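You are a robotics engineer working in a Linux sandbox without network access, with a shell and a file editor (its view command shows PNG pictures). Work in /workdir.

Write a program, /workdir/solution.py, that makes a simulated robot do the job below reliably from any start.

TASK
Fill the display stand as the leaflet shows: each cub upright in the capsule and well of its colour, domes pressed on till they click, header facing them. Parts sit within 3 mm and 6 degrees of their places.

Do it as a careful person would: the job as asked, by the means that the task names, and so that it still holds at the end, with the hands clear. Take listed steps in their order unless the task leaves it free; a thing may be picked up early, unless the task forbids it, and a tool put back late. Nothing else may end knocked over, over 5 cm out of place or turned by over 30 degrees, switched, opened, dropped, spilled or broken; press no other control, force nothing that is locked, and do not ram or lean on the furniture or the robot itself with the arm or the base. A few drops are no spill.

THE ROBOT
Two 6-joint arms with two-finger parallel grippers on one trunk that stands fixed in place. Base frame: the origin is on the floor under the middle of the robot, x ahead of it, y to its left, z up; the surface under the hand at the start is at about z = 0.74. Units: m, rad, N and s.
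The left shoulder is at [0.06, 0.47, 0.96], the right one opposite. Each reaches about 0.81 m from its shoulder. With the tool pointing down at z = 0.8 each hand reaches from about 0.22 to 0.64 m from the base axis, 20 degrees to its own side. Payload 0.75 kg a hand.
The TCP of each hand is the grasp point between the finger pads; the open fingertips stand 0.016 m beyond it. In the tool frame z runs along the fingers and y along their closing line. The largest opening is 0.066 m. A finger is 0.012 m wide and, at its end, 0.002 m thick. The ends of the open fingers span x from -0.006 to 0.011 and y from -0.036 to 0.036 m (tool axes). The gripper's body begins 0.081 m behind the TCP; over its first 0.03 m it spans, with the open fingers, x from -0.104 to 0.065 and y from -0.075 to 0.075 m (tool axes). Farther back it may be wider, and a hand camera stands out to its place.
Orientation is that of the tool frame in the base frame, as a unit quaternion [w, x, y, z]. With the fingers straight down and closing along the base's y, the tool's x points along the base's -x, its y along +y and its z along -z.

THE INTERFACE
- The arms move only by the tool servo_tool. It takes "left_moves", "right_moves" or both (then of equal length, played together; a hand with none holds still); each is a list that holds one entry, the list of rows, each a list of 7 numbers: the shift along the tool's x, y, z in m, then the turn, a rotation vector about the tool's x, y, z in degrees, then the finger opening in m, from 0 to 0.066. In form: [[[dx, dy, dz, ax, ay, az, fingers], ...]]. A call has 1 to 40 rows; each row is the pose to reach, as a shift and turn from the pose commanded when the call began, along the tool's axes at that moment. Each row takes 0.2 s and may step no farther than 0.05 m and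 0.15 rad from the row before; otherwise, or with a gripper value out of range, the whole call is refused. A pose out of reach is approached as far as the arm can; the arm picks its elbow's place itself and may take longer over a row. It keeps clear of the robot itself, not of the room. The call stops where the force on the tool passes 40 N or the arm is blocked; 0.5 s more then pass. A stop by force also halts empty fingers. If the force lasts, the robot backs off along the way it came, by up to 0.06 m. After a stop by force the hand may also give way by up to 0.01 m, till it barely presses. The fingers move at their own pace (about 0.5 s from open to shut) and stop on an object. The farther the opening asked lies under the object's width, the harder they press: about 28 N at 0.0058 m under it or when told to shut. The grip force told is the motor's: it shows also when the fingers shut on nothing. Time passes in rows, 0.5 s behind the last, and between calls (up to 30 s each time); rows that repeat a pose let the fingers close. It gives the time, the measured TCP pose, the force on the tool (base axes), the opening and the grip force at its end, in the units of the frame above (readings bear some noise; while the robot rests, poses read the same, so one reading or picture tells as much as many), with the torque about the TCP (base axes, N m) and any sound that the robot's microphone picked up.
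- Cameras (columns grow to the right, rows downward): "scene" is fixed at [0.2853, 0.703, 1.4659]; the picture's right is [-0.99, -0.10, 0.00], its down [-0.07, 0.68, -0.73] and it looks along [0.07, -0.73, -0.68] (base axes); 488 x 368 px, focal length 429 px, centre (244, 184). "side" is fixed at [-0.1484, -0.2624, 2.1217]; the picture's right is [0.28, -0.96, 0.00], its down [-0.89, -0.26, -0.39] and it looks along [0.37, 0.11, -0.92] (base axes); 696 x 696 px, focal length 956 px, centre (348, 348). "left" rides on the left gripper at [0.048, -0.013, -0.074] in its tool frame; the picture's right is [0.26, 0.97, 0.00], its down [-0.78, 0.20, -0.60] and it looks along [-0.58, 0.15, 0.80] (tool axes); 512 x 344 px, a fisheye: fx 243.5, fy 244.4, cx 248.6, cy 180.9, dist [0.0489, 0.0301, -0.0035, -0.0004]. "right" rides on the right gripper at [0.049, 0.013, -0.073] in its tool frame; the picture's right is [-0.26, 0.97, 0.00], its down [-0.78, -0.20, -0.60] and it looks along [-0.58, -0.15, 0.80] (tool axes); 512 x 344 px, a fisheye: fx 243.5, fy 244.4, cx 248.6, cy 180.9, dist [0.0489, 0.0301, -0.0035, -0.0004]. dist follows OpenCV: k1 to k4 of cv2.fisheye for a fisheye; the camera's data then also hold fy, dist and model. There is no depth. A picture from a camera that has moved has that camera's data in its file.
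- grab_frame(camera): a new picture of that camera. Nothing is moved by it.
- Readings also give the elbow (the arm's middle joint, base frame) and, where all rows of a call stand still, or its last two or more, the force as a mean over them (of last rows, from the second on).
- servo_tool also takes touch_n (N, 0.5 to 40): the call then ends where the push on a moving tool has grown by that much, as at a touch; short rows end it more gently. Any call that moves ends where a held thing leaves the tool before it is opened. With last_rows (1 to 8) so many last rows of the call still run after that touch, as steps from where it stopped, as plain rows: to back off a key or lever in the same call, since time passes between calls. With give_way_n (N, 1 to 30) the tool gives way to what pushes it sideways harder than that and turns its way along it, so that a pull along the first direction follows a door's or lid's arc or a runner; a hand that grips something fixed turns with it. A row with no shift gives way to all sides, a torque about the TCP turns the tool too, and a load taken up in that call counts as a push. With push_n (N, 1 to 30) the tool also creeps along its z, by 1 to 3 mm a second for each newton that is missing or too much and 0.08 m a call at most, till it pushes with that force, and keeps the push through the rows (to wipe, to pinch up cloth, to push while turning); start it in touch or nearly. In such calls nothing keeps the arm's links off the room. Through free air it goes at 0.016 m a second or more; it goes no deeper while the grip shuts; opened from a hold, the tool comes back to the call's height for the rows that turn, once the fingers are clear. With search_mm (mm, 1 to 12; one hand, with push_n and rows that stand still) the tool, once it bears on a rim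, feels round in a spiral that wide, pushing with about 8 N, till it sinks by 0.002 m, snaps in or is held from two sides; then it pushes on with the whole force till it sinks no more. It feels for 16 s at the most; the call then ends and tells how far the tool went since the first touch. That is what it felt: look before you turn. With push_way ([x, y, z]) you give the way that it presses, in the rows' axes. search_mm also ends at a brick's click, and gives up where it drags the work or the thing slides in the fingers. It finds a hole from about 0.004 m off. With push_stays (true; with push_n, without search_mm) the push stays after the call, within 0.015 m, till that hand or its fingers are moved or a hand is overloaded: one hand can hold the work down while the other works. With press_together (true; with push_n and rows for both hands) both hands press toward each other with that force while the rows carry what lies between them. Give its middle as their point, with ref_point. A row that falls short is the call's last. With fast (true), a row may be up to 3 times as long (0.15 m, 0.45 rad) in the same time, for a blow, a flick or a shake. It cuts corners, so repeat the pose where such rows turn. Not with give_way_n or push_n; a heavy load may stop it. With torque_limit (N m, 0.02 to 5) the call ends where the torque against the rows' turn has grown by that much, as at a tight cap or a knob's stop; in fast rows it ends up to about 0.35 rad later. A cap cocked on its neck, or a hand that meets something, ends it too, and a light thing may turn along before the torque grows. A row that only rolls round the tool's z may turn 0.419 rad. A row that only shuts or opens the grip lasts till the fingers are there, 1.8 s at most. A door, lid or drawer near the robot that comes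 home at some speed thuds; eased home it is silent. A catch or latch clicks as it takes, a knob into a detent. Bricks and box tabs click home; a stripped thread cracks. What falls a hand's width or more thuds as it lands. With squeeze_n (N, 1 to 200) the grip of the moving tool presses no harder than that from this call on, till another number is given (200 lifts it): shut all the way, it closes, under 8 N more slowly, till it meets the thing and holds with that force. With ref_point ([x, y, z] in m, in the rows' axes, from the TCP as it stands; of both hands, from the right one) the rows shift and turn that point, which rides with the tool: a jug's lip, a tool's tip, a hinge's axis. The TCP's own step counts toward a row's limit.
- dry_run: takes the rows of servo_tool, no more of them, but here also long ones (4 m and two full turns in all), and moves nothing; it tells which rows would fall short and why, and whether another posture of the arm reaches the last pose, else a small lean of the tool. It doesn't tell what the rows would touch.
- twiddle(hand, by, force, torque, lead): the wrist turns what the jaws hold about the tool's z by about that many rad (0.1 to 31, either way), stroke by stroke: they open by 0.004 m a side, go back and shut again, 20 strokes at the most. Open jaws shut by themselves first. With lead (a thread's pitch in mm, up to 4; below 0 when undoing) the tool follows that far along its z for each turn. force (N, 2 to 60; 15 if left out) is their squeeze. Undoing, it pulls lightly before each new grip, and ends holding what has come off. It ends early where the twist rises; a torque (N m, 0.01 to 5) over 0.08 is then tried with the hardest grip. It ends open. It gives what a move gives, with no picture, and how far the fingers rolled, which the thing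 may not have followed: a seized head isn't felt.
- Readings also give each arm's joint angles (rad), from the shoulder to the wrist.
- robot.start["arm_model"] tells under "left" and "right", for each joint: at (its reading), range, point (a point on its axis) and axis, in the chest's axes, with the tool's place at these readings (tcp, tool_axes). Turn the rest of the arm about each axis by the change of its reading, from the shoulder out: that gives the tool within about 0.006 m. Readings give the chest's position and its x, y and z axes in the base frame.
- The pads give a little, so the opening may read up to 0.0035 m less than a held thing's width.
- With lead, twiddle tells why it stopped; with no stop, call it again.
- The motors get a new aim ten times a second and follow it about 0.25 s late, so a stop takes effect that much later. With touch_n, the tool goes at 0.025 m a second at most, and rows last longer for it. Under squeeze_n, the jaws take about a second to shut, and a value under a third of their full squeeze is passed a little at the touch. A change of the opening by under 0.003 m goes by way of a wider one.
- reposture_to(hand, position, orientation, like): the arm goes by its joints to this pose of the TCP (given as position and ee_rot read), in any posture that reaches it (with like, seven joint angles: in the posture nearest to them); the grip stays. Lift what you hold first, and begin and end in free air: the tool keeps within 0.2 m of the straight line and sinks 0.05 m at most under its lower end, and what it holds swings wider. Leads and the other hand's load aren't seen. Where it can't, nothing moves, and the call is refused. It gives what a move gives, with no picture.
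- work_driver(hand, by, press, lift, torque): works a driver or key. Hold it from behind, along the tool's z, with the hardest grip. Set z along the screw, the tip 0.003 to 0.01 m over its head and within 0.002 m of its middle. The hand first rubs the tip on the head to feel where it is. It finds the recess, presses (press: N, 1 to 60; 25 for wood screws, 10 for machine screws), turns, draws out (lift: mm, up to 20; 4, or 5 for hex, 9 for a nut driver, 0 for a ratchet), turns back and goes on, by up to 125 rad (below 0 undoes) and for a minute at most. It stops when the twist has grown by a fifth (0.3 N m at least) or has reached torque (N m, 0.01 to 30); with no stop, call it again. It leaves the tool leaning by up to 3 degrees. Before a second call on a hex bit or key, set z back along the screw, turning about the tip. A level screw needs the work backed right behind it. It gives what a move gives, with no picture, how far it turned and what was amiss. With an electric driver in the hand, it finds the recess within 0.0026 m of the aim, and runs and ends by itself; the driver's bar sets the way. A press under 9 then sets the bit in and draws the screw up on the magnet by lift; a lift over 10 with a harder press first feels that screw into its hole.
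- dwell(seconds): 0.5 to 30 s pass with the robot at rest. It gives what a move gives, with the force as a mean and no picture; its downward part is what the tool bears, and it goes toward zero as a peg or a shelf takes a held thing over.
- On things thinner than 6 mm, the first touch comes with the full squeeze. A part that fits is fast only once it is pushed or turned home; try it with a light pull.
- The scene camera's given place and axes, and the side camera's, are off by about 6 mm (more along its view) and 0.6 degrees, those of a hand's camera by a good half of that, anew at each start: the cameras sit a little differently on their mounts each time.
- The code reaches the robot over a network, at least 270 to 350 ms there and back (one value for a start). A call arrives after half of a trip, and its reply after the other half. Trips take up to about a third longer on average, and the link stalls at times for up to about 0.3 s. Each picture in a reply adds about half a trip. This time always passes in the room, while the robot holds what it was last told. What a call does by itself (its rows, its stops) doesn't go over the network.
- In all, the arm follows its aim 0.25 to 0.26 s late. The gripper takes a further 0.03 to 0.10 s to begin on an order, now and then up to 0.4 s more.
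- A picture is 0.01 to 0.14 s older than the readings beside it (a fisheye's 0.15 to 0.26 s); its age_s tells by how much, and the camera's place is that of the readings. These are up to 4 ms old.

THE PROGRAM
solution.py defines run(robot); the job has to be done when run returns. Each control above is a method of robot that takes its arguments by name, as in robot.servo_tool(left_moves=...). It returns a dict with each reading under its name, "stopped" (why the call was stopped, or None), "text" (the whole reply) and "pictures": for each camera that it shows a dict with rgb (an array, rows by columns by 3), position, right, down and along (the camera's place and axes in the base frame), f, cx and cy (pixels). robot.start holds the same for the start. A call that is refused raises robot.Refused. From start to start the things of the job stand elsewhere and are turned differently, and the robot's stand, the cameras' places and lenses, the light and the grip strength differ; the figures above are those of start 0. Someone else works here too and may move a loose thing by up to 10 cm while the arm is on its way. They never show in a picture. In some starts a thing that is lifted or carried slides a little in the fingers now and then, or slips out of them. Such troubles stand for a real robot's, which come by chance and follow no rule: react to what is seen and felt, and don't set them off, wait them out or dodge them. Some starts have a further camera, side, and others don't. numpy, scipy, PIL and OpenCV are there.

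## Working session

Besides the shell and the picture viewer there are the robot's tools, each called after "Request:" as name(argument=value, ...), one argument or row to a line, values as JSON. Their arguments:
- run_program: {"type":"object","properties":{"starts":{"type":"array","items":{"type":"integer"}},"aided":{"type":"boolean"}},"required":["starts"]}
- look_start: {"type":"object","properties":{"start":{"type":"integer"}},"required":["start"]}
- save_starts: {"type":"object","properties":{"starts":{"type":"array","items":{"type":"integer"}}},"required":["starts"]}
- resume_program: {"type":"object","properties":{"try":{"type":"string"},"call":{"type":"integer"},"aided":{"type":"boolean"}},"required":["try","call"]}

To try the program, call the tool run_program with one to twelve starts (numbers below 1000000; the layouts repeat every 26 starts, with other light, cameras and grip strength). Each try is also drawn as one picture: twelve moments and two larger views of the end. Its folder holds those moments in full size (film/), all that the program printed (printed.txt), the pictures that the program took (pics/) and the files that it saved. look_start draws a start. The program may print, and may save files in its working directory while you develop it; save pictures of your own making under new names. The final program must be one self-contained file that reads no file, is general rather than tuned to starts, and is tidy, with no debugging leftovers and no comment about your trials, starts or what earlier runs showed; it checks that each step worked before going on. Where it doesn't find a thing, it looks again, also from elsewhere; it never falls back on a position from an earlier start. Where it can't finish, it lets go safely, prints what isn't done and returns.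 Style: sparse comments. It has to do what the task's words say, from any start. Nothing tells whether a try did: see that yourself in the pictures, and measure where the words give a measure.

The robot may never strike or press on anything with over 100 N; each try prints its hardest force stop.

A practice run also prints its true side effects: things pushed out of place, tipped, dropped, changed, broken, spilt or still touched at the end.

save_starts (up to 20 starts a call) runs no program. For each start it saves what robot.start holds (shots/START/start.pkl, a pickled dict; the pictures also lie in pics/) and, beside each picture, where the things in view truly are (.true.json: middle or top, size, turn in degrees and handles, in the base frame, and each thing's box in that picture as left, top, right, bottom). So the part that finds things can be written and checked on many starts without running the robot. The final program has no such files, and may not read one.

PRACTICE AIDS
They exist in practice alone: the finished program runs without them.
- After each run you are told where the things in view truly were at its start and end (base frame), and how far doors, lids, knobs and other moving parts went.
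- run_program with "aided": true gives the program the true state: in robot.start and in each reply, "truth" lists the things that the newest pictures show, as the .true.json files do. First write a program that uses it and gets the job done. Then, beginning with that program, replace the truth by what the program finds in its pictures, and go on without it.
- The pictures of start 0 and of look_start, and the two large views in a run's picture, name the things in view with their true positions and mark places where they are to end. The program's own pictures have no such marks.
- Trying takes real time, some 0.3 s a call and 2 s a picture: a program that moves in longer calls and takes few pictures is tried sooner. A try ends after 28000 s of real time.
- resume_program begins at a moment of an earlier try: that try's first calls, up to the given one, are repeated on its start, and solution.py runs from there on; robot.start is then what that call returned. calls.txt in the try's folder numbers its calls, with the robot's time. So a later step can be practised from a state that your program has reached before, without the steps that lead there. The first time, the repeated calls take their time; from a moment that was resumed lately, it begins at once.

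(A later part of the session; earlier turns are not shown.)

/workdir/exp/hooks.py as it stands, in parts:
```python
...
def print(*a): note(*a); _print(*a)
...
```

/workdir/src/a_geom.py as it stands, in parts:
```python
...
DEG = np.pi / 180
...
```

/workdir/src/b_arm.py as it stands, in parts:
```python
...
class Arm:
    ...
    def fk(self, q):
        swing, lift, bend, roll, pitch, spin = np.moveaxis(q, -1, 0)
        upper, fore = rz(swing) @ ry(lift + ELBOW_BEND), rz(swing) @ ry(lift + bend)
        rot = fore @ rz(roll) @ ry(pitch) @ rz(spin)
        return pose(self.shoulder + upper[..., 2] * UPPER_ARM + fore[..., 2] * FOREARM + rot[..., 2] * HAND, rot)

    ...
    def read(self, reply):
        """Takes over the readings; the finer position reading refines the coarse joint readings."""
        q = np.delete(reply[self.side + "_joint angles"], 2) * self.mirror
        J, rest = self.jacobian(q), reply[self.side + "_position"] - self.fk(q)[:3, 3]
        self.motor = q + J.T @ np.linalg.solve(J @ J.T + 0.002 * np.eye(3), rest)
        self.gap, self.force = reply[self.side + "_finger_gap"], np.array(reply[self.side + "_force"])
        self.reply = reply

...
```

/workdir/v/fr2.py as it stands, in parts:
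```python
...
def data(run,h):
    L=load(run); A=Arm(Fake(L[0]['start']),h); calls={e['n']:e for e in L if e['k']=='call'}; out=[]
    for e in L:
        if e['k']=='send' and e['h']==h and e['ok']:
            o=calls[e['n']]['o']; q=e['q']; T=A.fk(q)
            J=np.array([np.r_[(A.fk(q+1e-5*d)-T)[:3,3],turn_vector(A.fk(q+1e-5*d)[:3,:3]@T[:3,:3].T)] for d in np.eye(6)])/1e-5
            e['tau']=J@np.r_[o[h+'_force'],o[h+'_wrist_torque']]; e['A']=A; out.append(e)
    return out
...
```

View /workdir/v/a.png

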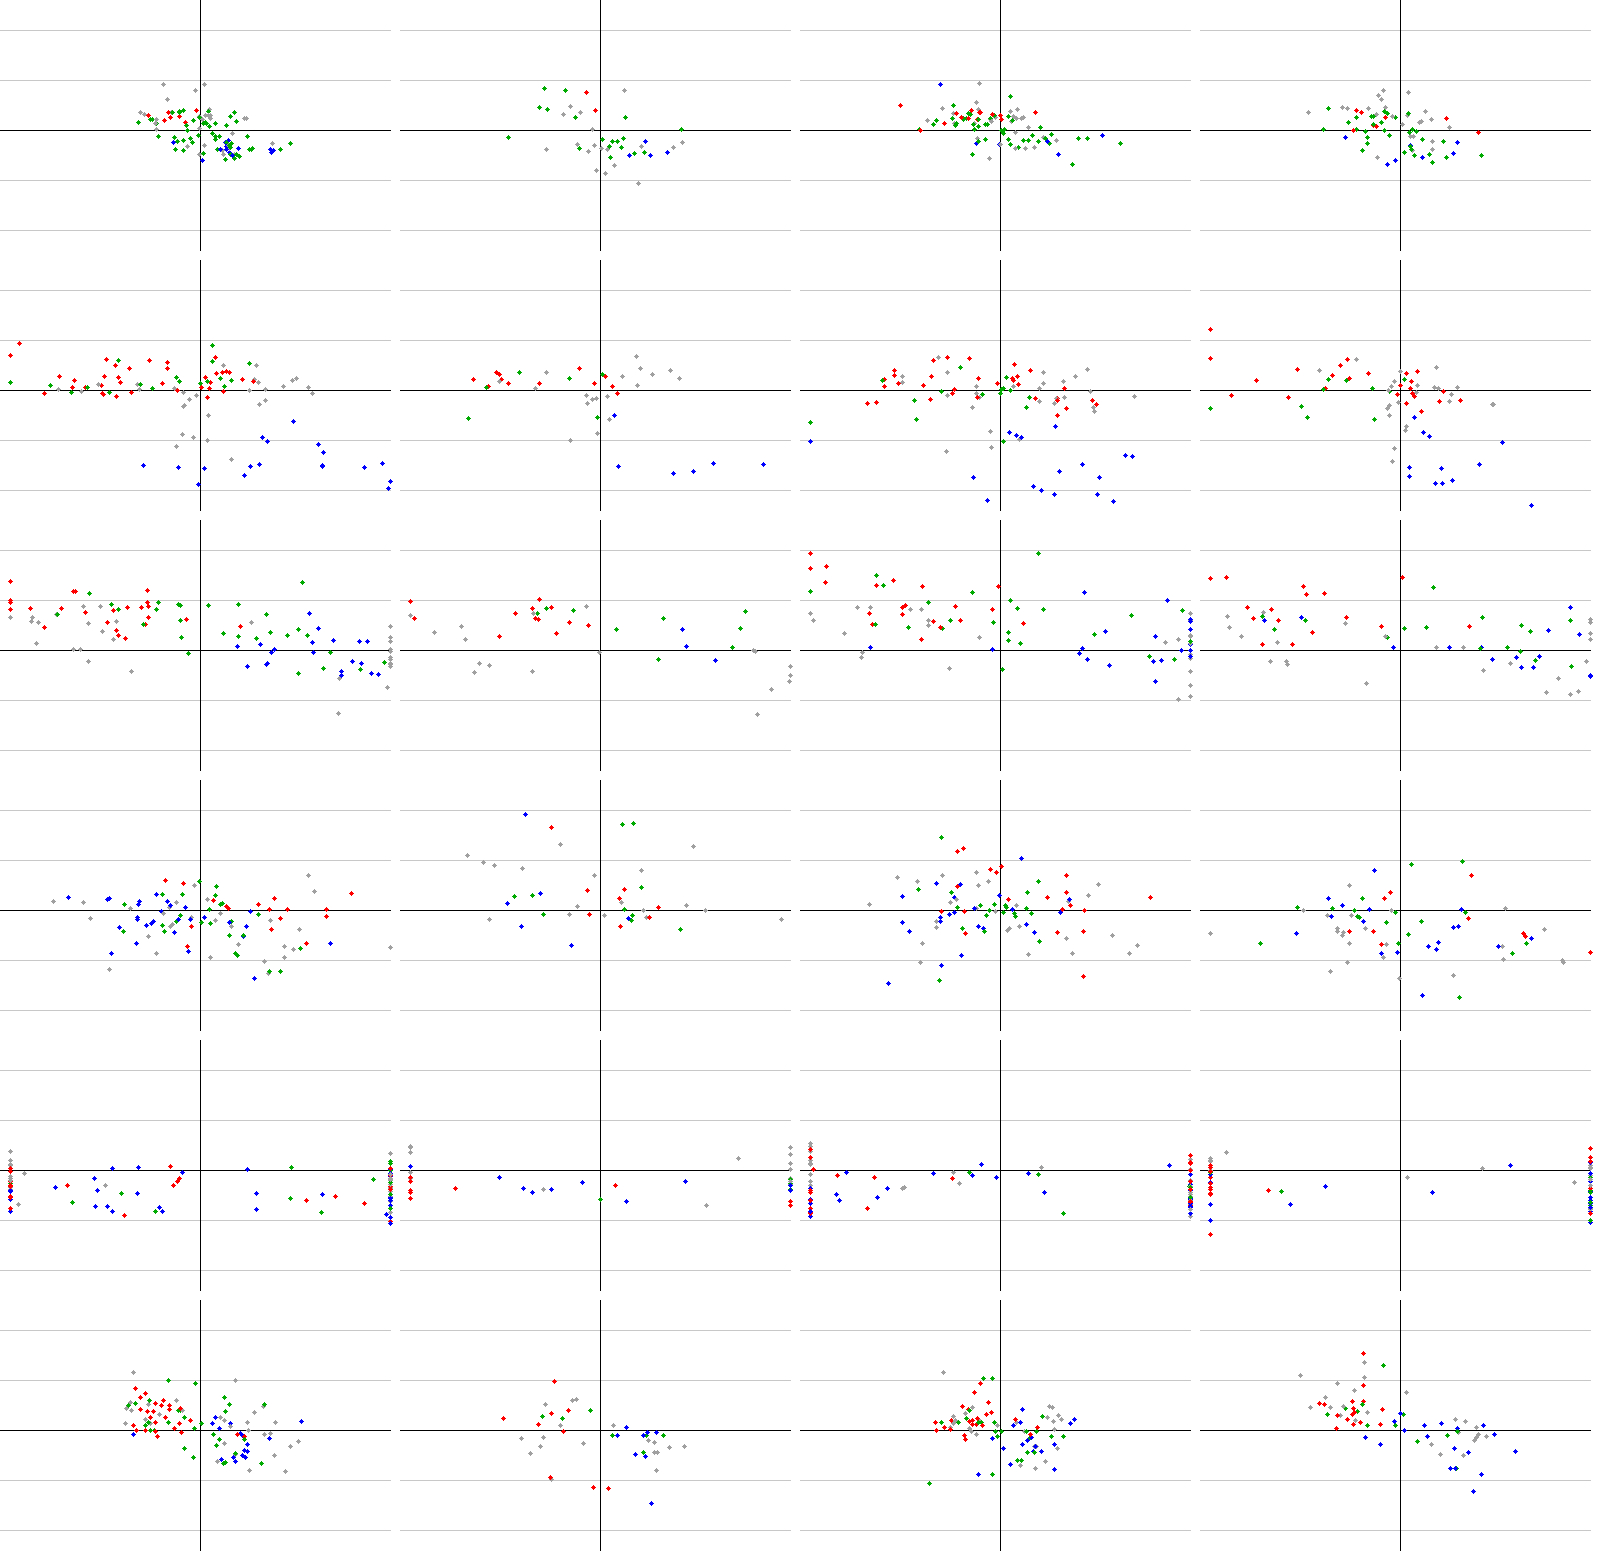

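```bash
cd /workdir; export OMP_NUM_THREADS=1; cat > v/fr3.py <<'EOF'
exec(open('/workdir/v/fr2.py').read().split("if __name__")[0])
S=data('016_start24','right')
for e in S[10:52]:
    A=e['A']; C=A.fk(e['c']); T=A.fk(e['q'])
    print(e['n'],e['who'][0][:5],e['who'][1][:5],'mv',np.round((e['q']-e['q0'])/DEG,1),'lead',np.round((e['c']-e['q'])/DEG,2),'tau',np.round(e['tau'],1))
EOF
python v/fr3.py | sed 's/  */ /g'
```

```text
40 park trave mv [ -65.8 -45.3 47.2 1.2 -1.7 -110.8] lead [ 0.41 -0.19 -0.22 -1.03 0.38 0.46] tau [ 0.1 -0.2 -2.2 0.2 -1.4 0.1]
41 pick trave mv [ 69.3 70.3 -45.1 10.9 -36.8 142.9] lead [ 0.27 0.21 -0.18 0.14 -0.43 0.43] tau [-0. 1.1 4. -0.4 2.4 -0.1]
43 steer steer mv [ 0.1 3.8 -0.5 0.4 -3.1 0. ] lead [ 0.28 0.37 -0.47 0.59 0.01 -0.65] tau [ 0.4 0.5 3.4 -0.1 2.3 0.1]
45 steer steer mv [ 0.1 1.4 -0.1 0.3 -1.4 -0.4] lead [ 0.34 0.34 -0.38 0.53 0.03 -0.52] tau [ 0.5 0.4 3.2 -0.1 2.2 0.1]
46 bring pick mv [ 0.1 0.2 -0.5 0.1 0. -0.4] lead [ 0.26 0.17 0.07 0.47 -0.01 -0.12] tau [-0. -0.4 0.8 0.1 0.7 0.1]
48 steer steer mv [-0. -4.5 -0.3 -1.2 5.9 2.1] lead [ 0.06 -1.48 -0.05 0.17 -0.62 0.15] tau [ 0.1 3.7 2.3 -0.2 0.4 -0.1]
50 put trave mv [-11.9 8.4 -18.3 -0.8 10.5 -2.5] lead [-0.07 0.04 0.02 0.02 -0.5 -0.02] tau [ 0.4 2.2 4.7 -0.2 3.2 0.1]
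52 steer steer mv [-0.1 3.5 -0. 0.8 -3.4 -0.2] lead [-0.28 0.02 0.4 0.01 -0.55 -0.46] tau [1.2 0.2 2. 0.2 1.8 0.1]
54 steer steer mv [-0.2 0.1 2.1 0.6 -3.1 -1.4] lead [-0.25 0.14 1.37 -0.12 -0.6 -0.09] tau [ 0.3 -5.8 -5.6 0.4 -2.3 -0.1]
56 bring put mv [-0.1 -0. 0. 0.1 0.4 0. ] lead [-0.2 0.18 1.35 -0.22 -1.03 -0.09] tau [ 0.2 0.6 2. -0.1 1.4 0. ]
58 steer steer mv [-0. -4.4 1.3 -0.9 2.6 0.8] lead [-0.22 -1.71 0.75 -0.15 -0.55 0.37] tau [-0.2 0.9 -2.3 0. -2.2 -0.1]
60 pick trave mv [-21.6 -18.8 37. 18.4 -16.5 -30.4] lead [-0.33 0.01 0.36 -0.72 -0.4 0.19] tau [-0.2 -1.2 -2. 0.3 -0.7 0. ]
62 steer steer mv [-0.2 4.3 1.7 1.8 -4.7 -3.2] lead [-0.44 0.48 0.23 -0.66 0.05 0.13] tau [ 0.4 -1.7 -1.5 0.4 -0.2 0. ]
64 steer steer mv [-0.2 1.3 -1.6 -0.6 1.2 0.1] lead [-0.39 0.32 -0.51 -0.87 -0.08 0.99] tau [ 0.7 0.3 2.8 -0.3 1.5 -0.1]
65 bring pick mv [ 0. 0.1 -0.3 -0.5 0.3 0.8] lead [-0.39 0.23 -0.22 -0.35 -0.34 0.19] tau [ 0.7 0.4 3.1 -0.3 1.7 -0. ]
67 steer steer mv [-0. -5.7 -0.3 -2.9 5.1 4. ] lead [-0.11 -1.09 -0.33 -0.66 -0.23 0.48] tau [-0. 2.4 0.9 -0.2 -0.1 -0.1]
69 put trave mv [ 26.8 24.6 -49.7 -17.9 13. 54.4] lead [ 0.23 -0.21 0.25 0.05 -0.64 0.12] tau [ 0.6 1.3 4.1 -0.1 3.3 -0.1]
71 steer steer mv [ 0.1 0.9 4.9 0.8 -6.8 -1.2] lead [ 0.39 -0.09 0.96 0.18 -0.74 -0.59] tau [-0.2 -1.9 -1. 0. -0.1 0. ]
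73 steer steer mv [ 0.1 1.1 0. 0.1 -1.2 -0.1] lead [ 0.36 0.05 0.96 0.28 -0.79 -0.68] tau [-0.3 -2.3 -0.8 0.1 0.2 0.1]
75 bring put mv [ 0. -0. 0.1 0. 0.1 0. ] lead [ 0.36 0.07 0.9 0.28 -0.86 -0.68] tau [0.1 0.5 0.8 0.1 0.4 0. ]
77 steer steer mv [ 0.2 -3.8 -0.5 -1.2 4.2 1.1] lead [ 0.21 -1.97 0.43 0.2 -0.67 0.41] tau [-0.7 3.8 2.4 -0.3 0.5 -0.1]
79 pick trave mv [ 2. -24. 46.9 -25.7 4.7 -34.5] lead [ 0.29 -0.95 0.66 -0.3 -0.17 -0.33] tau [ 0.1 -0.1 -3.4 -0.1 -2.1 0.2]
81 steer steer mv [ 0.1 3. 2.6 -1.1 -6.2 1.2] lead [-0.26 0.42 0.52 0.23 -0.05 -0.02] tau [-0.1 -1.4 -1.1 -0.3 -0.1 -0.1]
83 steer steer mv [-0.1 1. 0.2 -0.2 -1.3 0.3] lead [-0.38 0.62 0.28 0.12 0.04 -0.01] tau [ 0.2 -1.9 -1.6 -0.2 -0.3 -0.1]
84 bring pick mv [-0. 0. 0. -0. -0. 0.] lead [-0.37 0.59 0.24 0.12 0.05 -0.01] tau [ 0.7 -1.6 -0.4 0.1 0.3 -0.1]
86 steer steer mv [-0.5 -6.1 0.1 1.6 5.3 -2.4] lead [-0.21 -1.02 0.51 0.06 -0.35 -0.29] tau [ 0.4 1.3 -1.1 0.1 -1.4 0.1]
88 put trave mv [ -3.3 20.2 -41.5 18.7 1.1 -133.5] lead [-0.37 -0.07 0.17 0.21 -0.54 -0.27] tau [0.4 2.2 5. 0. 3.2 0. ]
90 steer steer mv [-0.4 3.3 -0.1 0.7 -2.8 -0.3] lead [-0.39 0.06 0.29 0.23 -0.72 -0.63] tau [0.9 0. 2.2 0.2 1.9 0.1]
92 steer steer mv [-0. 0.1 3. 0.3 -4.4 -0.3] lead [-0.26 0.09 1.16 0.11 -0.4 -0.55] tau [ 0.4 -3. -2.5 0.2 -0.9 0.1]
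94 bring put mv [-0. -0. 0. -0. -0.1 0. ] lead [-0.24 0.11 1.13 0.12 -0.26 -0.55] tau [ 0.3 -1.2 -2.2 0.1 -1.2 -0. ]
96 steer steer mv [-0. -3.9 -0.9 -0.4 5.2 0.1] lead [-0.13 -1.55 0. -0.22 -0.16 0.49] tau [ 0.3 3.3 1.5 -0.2 -0.1 -0.1]
98 pick trave mv [ -15. -33.3 61.8 3.3 -7.6 -133.6] lead [-0.49 -0.51 0.53 -0.39 -0.14 -0.22] tau [-0. 0.2 -2.2 0.3 -1.4 0.2]
100 steer steer mv [-0.4 4.7 2.6 -0.2 -7. -1.1] lead [-0.33 0.43 0.6 -0.67 -0.48 0.17] tau [ 0.4 -0.7 -0.3 0.4 0.2 0.2]
102 steer steer mv [ 0.5 2.4 -1.1 -0. -0.9 0.4] lead [ 0.15 0.65 -0.42 -0.43 -0.06 0.53] tau [-0.2 0.3 2.8 -0.3 1.6 -0.1]
103 bring pick mv [ 0. 0.1 -0. 0.3 -0.2 0.2] lead [ 0.15 0.56 -0.38 -0.72 0.16 0.36] tau [ 0.1 0.3 2.5 -0. 1.4 0.1]
105 steer steer mv [ 0. -7.8 -0.8 -2. 8.5 1.5] lead [-0.02 -0.62 -0.3 -0.2 0.08 0.37] tau [-0.2 1.9 1.3 -0.2 -0.1 -0.1]
107 put trave mv [ 7.8 30.8 -58.4 4.6 18.3 73.1] lead [ 0.29 0.19 -0.29 -0.18 -0.2 0.39] tau [ 0.1 1.8 4.8 -0.4 3.1 -0.1]
109 steer steer mv [ 0.6 2.4 2.2 -0.6 -5.6 0.3] lead [ 0.3 -0.12 1.18 -0.31 -0.82 0.4 ] tau [-0.7 -1.7 -1.1 -0.2 -0.1 -0.1]
111 steer steer mv [ 0.3 0.8 0.6 -0.3 -1.8 0.2] lead [ 0.18 0.18 0.79 0.09 -0.4 0.1 ] tau [-0.5 -2.5 -1.7 -0.1 -0.3 -0.1]
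113 bring put mv [ 0. 0.2 -0. -0. 0.1 0. ] lead [ 0.14 0.03 0.8 0.12 -0.47 0.1 ] tau [-0.6 -1. -0.9 -0.3 -0.3 -0.1]
115 steer steer mv [ 0. -4.7 0.2 -0.4 3.7 0.9] lead [-0.12 -1.49 0.55 0.18 -0.24 -0.13] tau [-0.6 1.2 -1.8 -0.1 -2. -0.1]
118 pick trave mv [ -4.8 10.4 -13.6 4.7 -19.9 226.4] lead [-0.3 -0.3 0.46 -0.53 -0.85 0.6 ] tau [ 0.4 1.2 4.2 -0.2 2.9 -0. ]
```

```bash
cd /workdir && wc -l src/*.py exp/*.py tools/*.py && cat src/a_geom.py src/b_arm.py
```

```text
   94 src/a_geom.py
  167 src/b_arm.py
  118 src/c_view.py
  204 src/d_fit.py
  128 src/e_shapes.py
   32 src/f_find.py
  173 src/g_plan.py
  165 src/h_job.py
  162 exp/b_arm_old.py
   58 exp/base0.py
    9 exp/cam_stub.py
   23 exp/e1.py
   31 exp/e2.py
   45 exp/e3.py
   21 exp/e4.py
   14 exp/e5.py
   28 exp/e6.py
   18 exp/e7.py
   24 exp/e8.py
   16 exp/e9.py
   52 exp/hooks.py
   12 exp/log_stub.py
   15 exp/truth_things.py
   12 tools/crop.py
    5 tools/fine.py
   75 tools/fit0.py
   17 tools/ims.py
   28 tools/kin0.py
   11 tools/lg.py
   53 tools/lib.py
   12 tools/mont.py
   13 tools/rep.py
   31 tools/st0.py
    8 tools/truth.py
   30 tools/vis0.py
 1904 total
"""Fills the capsule display stand: insert, cups, cubs, domes and header card, in the leaflet's order."""
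import functools
import itertools

import cv2
import numpy as np
from scipy import ndimage
from scipy.optimize import least_squares
from scipy.spatial.transform import Rotation

DEG = np.pi / 180
UP = np.array([0.0, 0.0, 1.0])
TABLE = 0.74
norm = np.linalg.norm


class Trouble(Exception):
    """A step did not work."""


# ---------------------------------------------------------------- geometry

def about(axis, angle):
    """Rotations about a base axis, for one angle or many."""
    i, j = (axis + 1) % 3, (axis + 2) % 3
    rot = np.zeros(np.shape(angle) + (3, 3))
    rot[..., axis, axis] = 1
    rot[..., i, i] = rot[..., j, j] = np.cos(angle)
    rot[..., j, i], rot[..., i, j] = np.sin(angle), -np.sin(angle)
    return rot


rx, ry, rz = (functools.partial(about, axis) for axis in range(3))


def pose(p=(0, 0, 0), rot=np.eye(3)):
    T = np.zeros(np.broadcast_shapes(np.shape(p)[:-1], rot.shape[:-2]) + (4, 4))
    T[..., :3, :3], T[..., :3, 3], T[..., 3, 3] = rot, p, 1
    return T


def flat(x, y, yaw=0.0, z=TABLE):
    return pose((x, y, z), rz(yaw))


def inv(T):
    return pose(-T[:3, :3].T @ T[:3, 3], T[:3, :3].T)


def apply(T, points):
    """Points under one pose, or under each of many."""
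    return np.asarray(points) @ np.swapaxes(T[..., :3, :3], -1, -2) + (T[:3, 3] if T.ndim == 2 else T[..., None, :3, 3])


def turn(vector):
    return cv2.Rodrigues(np.asarray(vector, float))[0]


def turn_vector(rot):
    return Rotation.from_matrix(rot).as_rotvec()


def twist(x):
    return pose(x[:3], turn(x[3:6]))


def untwist(T):
    return np.r_[T[:3, 3], turn_vector(T[:3, :3])]


def shifted(T, by):
    return pose(T[..., :3, 3] + by, T[..., :3, :3])


def yaw_of(T):
    return np.arctan2(T[1, 0], T[0, 0])


def tilt_of(T):
    return np.arccos(np.clip(T[2, 2], -1, 1))


def wrap(a):
    return (a + np.pi) % (2 * np.pi) - np.pi


def unit(v):
    return v / (norm(v, axis=-1, keepdims=True) + 1e-12)


def pointing(heading, lean=0.0):
    """Tool axes: fingers down and leaning towards heading, the camera behind them."""
    return rz(heading) @ ry(np.pi - lean)



# ---------------------------------------------------------------- arms

UPPER_ARM, ELBOW_BEND = np.hypot(0.3, 0.05955), np.arctan2(0.05955, 0.3)
FOREARM, HAND = 0.3, 0.1998
OPEN = 0.066
JOINT_LOW = np.array([-2.0, -1.6, 0.72, -1.9, 0.3, -2.95])
JOINT_HIGH = np.array([2.0, 1.16, 2.8, 1.9, 2.1, 2.95])
# Friction: a joint stands still while its command lies within a band of this width.
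BAND = np.array([0.6, 1.5, 1.0, 0.5, 0.3, 0.8]) * DEG
NOISE = np.random.default_rng(0).normal(size=(500, 6))


class Arm:
    """One arm. True joint angles are the motors' plus an offset; the left ones are mirrored to share one model."""

    def __init__(self, robot, side):
        self.robot, self.side, self.sign = robot, side, 1 if side == "left" else -1
        start = robot.start
        self.mirror = np.array([-self.sign, 1, 1, -self.sign, 1, -self.sign])
        self.shoulder = np.round(np.add(start["chest position"], start["arm_model"][side]["point"][1]), 3)
        self.offset, self.opening, self.held = np.zeros(6), OPEN, None
        self.read(start)
        self.command = self.fk(self.motor)
        self.band_middle, self.going = np.zeros(6), np.zeros(6)
        self.mount = self.given_mount = inv(self.command) @ camera_pose(start["pictures"][side])

    def fk(self, q):
        swing, lift, bend, roll, pitch, spin = np.moveaxis(q, -1, 0)
        upper, fore = rz(swing) @ ry(lift + ELBOW_BEND), rz(swing) @ ry(lift + bend)
        rot = fore @ rz(roll) @ ry(pitch) @ rz(spin)
        return pose(self.shoulder + upper[..., 2] * UPPER_ARM + fore[..., 2] * FOREARM + rot[..., 2] * HAND, rot)

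    def ik(self, T):
        """Joint angles for one pose or many; the arm is stretched towards those out of reach."""
        w = T[..., :3, 3] - T[..., :3, 2] * HAND - self.shoulder
        far = np.clip(norm(w, axis=-1), 0.02, UPPER_ARM + FOREARM - 1e-9)
        swing = np.arctan2(w[..., 1], w[..., 0])
        lift = np.arctan2(np.hypot(w[..., 0], w[..., 1]), w[..., 2])
        lift = lift - np.arccos((UPPER_ARM ** 2 + far ** 2 - FOREARM ** 2) / (2 * UPPER_ARM * far))
        bend = np.pi - np.arccos((UPPER_ARM ** 2 + FOREARM ** 2 - far ** 2) / (2 * UPPER_ARM * FOREARM))
        m = np.swapaxes(rz(swing) @ ry(lift + bend), -1, -2) @ T[..., :3, :3]
        return np.stack([swing, lift - ELBOW_BEND, bend + ELBOW_BEND, np.arctan2(m[..., 1, 2], m[..., 0, 2]),
                         np.arccos(np.clip(m[..., 2, 2], -1, 1)), np.arctan2(m[..., 2, 1], -m[..., 2, 0])], -1)

    def jacobian(self, q):
        return np.array([self.fk(q + 1e-5 * e)[:3, 3] - self.fk(q)[:3, 3] for e in np.eye(6)]).T / 1e-5

    def slack(self, T):
        """The least angle between a joint and its working limit at a pose."""
        motor = self.ik(T) - self.offset
        return np.minimum(motor - JOINT_LOW, JOINT_HIGH - motor).min(-1)

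    def bearing(self, point):
        return np.arctan2(point[..., 1] - self.shoulder[1], point[..., 0] - self.shoulder[0])

    def read(self, reply):
        """Takes over the readings; the finer position reading refines the coarse joint readings."""
        q = np.delete(reply[self.side + "_joint angles"], 2) * self.mirror
        J, rest = self.jacobian(q), reply[self.side + "_position"] - self.fk(q)[:3, 3]
        self.motor = q + J.T @ np.linalg.solve(J @ J.T + 0.002 * np.eye(3), rest)
        self.gap, self.force = reply[self.side + "_finger_gap"], np.array(reply[self.side + "_force"])
        self.reply = reply

    @property
    def tcp(self):
        return self.fk(self.motor + self.offset)

    def as_read(self, T):
        return self.fk(self.ik(T) - self.offset)

    def send(self, commands, opening=None, **options):
        """Plays commanded poses as rows. False if the robot stopped on the way."""
        self.opening = self.opening if opening is None else float(np.clip(opening, 0, OPEN))
        commands, before = list(commands), self.motor
        while commands:
            rows, last = [], np.zeros(6)
            while len(rows) < min(40, len(commands)) and norm(last[3:]) < 2.4:
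                k = len(rows)
                x = untwist(inv(self.command) @ commands[k])
                if norm(x[:3] - last[:3]) > 0.048 or norm(x[3:] - last[3:]) > 0.145:
                    commands.insert(k, self.command @ twist((x + last) / 2))
                    continue
                rows.append([*x[:3].tolist(), *np.degrees(x[3:]).tolist(), self.opening])
                last = x
            self.read(self.robot.servo_tool(**{self.side + "_moves": [rows]}, **options))
            self.command, commands = commands[len(rows) - 1], commands[len(rows):]
            if self.reply["stopped"]:
                self.command = self.fk(self.motor)
                return False
        self.learn_friction(self.motor - before)
        return True

    def learn_friction(self, moved):
        """A joint that has just moved has its command at the edge of its band."""
        lead = self.ik(self.command) - self.motor
        slid = (np.abs(moved) > 0.1 * DEG) | ((moved * self.going > 0.03 * DEG))
        self.going = np.where(slid, np.sign(moved), self.going)
        self.band_middle = np.where(slid, lead - self.going * BAND / 2,
                                    np.clip(self.band_middle, lead - BAND / 2, lead + BAND / 2))

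    def polar(self, T):
        """A pose as the wrist's distance and bearing from the shoulder, height, relative heading, lean and roll."""
        wrist = T[:3, 3] - T[:3, 2] * HAND
        heading, roll = np.arctan2(-T[0, 1], T[1, 1]), np.arcsin(T[2, 1])
        lean = np.arctan2(-T[2, 0], -T[2, 2])
        return np.array([norm((wrist - self.shoulder)[:2]), self.bearing(wrist), T[2, 3],
                         wrap(heading - self.bearing(wrist)), lean, roll])

    def from_polar(self, polar):
        far, bearing, z, heading, lean, roll = np.moveaxis(polar, -1, 0)
        rot = rz(bearing + heading) @ rx(roll) @ pointing(0.0, lean)
        p = self.shoulder + far[..., None] * rz(bearing)[..., 0] + rot[..., 2] * HAND
        p[..., 2] = z
        return pose(p, rot)

    def sweep(self, stations, step=0.035):
        """Poses through polar stations, a row apart, easing in and out."""
        stations = np.array(stations)
        s = np.linspace(0, len(stations) - 1, 20 * len(stations))
        fine = np.array([np.interp(s, range(len(stations)), column) for column in stations.T]).T
        poses = self.from_polar(fine)
        change = np.maximum(norm(np.diff(poses[:, :3, 3], axis=0), axis=1),
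                            0.2 * norm(np.diff(poses[:, :3, :3], axis=0), axis=(1, 2)))
        along = np.r_[0, np.cumsum(change + 1e-9)]
        s = np.linspace(0, 1, int(1.3 * along[-1] / step) + 3)[1:]
        s = (0.6 * s * s * (3 - 2 * s) + 0.4 * s) * along[-1]
        return self.from_polar(np.array([np.interp(s, along, column) for column in fine.T]).T)

    def follow(self, poses, opening=None):
        return self.send([self.as_read(T) for T in poses] + [self.as_read(poses[-1])], opening)

    def nudge(self, shift, spin=(0, 0, 0), step=0.008, **options):
        """Moves the command by a shift and a turn in base axes."""
        count = int(max(norm(shift), 0.2 * norm(spin)) / step) + 1
        p, rot = self.command[:3, 3], self.command[:3, :3]
        shares = np.minimum(np.arange(1, count + 2) / count, 1)
        return self.send([pose(p + s * np.array(shift), turn(s * np.array(spin)) @ rot) for s in shares], **options)

    def miss(self, goal):
        """The shift and the turn that would take the hand to a pose."""
        goal, here = self.as_read(goal), self.fk(self.motor)
        return goal[:3, 3] - here[:3, 3], turn_vector(goal[:3, :3] @ here[:3, :3].T)

    def steer(self, goal, turning=False, **options):
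        """Moves the command so that, with the joints' friction, the hand should come to a pose or its position."""
        wanted, command = self.miss(goal)[0], self.command
        if turning:
            motor = self.ik(goal) - self.offset
            lead = self.band_middle + np.clip((motor - self.motor) / (0.2 * DEG), -1, 1) * BAND / 2
            command = pose(command[:3, 3], self.fk(motor + lead)[:3, :3])
        doubt = NOISE[:16] * BAND
        upper = self.band_middle + BAND / 2 + doubt * np.where(self.going > 0, 0.04, 0.25)
        lower = self.band_middle - BAND / 2 + doubt[::-1] * np.where(self.going < 0, 0.04, 0.25)
        shift = wanted
        for spread in (0.006, 0.002, 0.0007, 0.0002):
            shifts = shift + spread * NOISE[:, :3] * (np.arange(len(NOISE)) > 0)[:, None]
            lead = (self.ik(shifted(command, shifts)) - self.motor)[:, None]
            moved = np.maximum(lead - upper, 0) + np.minimum(lead - lower, 0)
            reached = self.fk(self.motor + moved)[..., :3, 3] - self.fk(self.motor)[:3, 3]
            cost = ((reached - wanted) ** 2).sum(-1).mean(1) + 0.004 * ((shifts - wanted) ** 2).sum(1)
            shift = shifts[cost.argmin()]
        return self.nudge(shift, turn_vector(command[:3, :3] @ self.command[:3, :3].T), **options)

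    def grip(self, opening, **options):
        return self.send([self.command] * 3, opening, **options)
```

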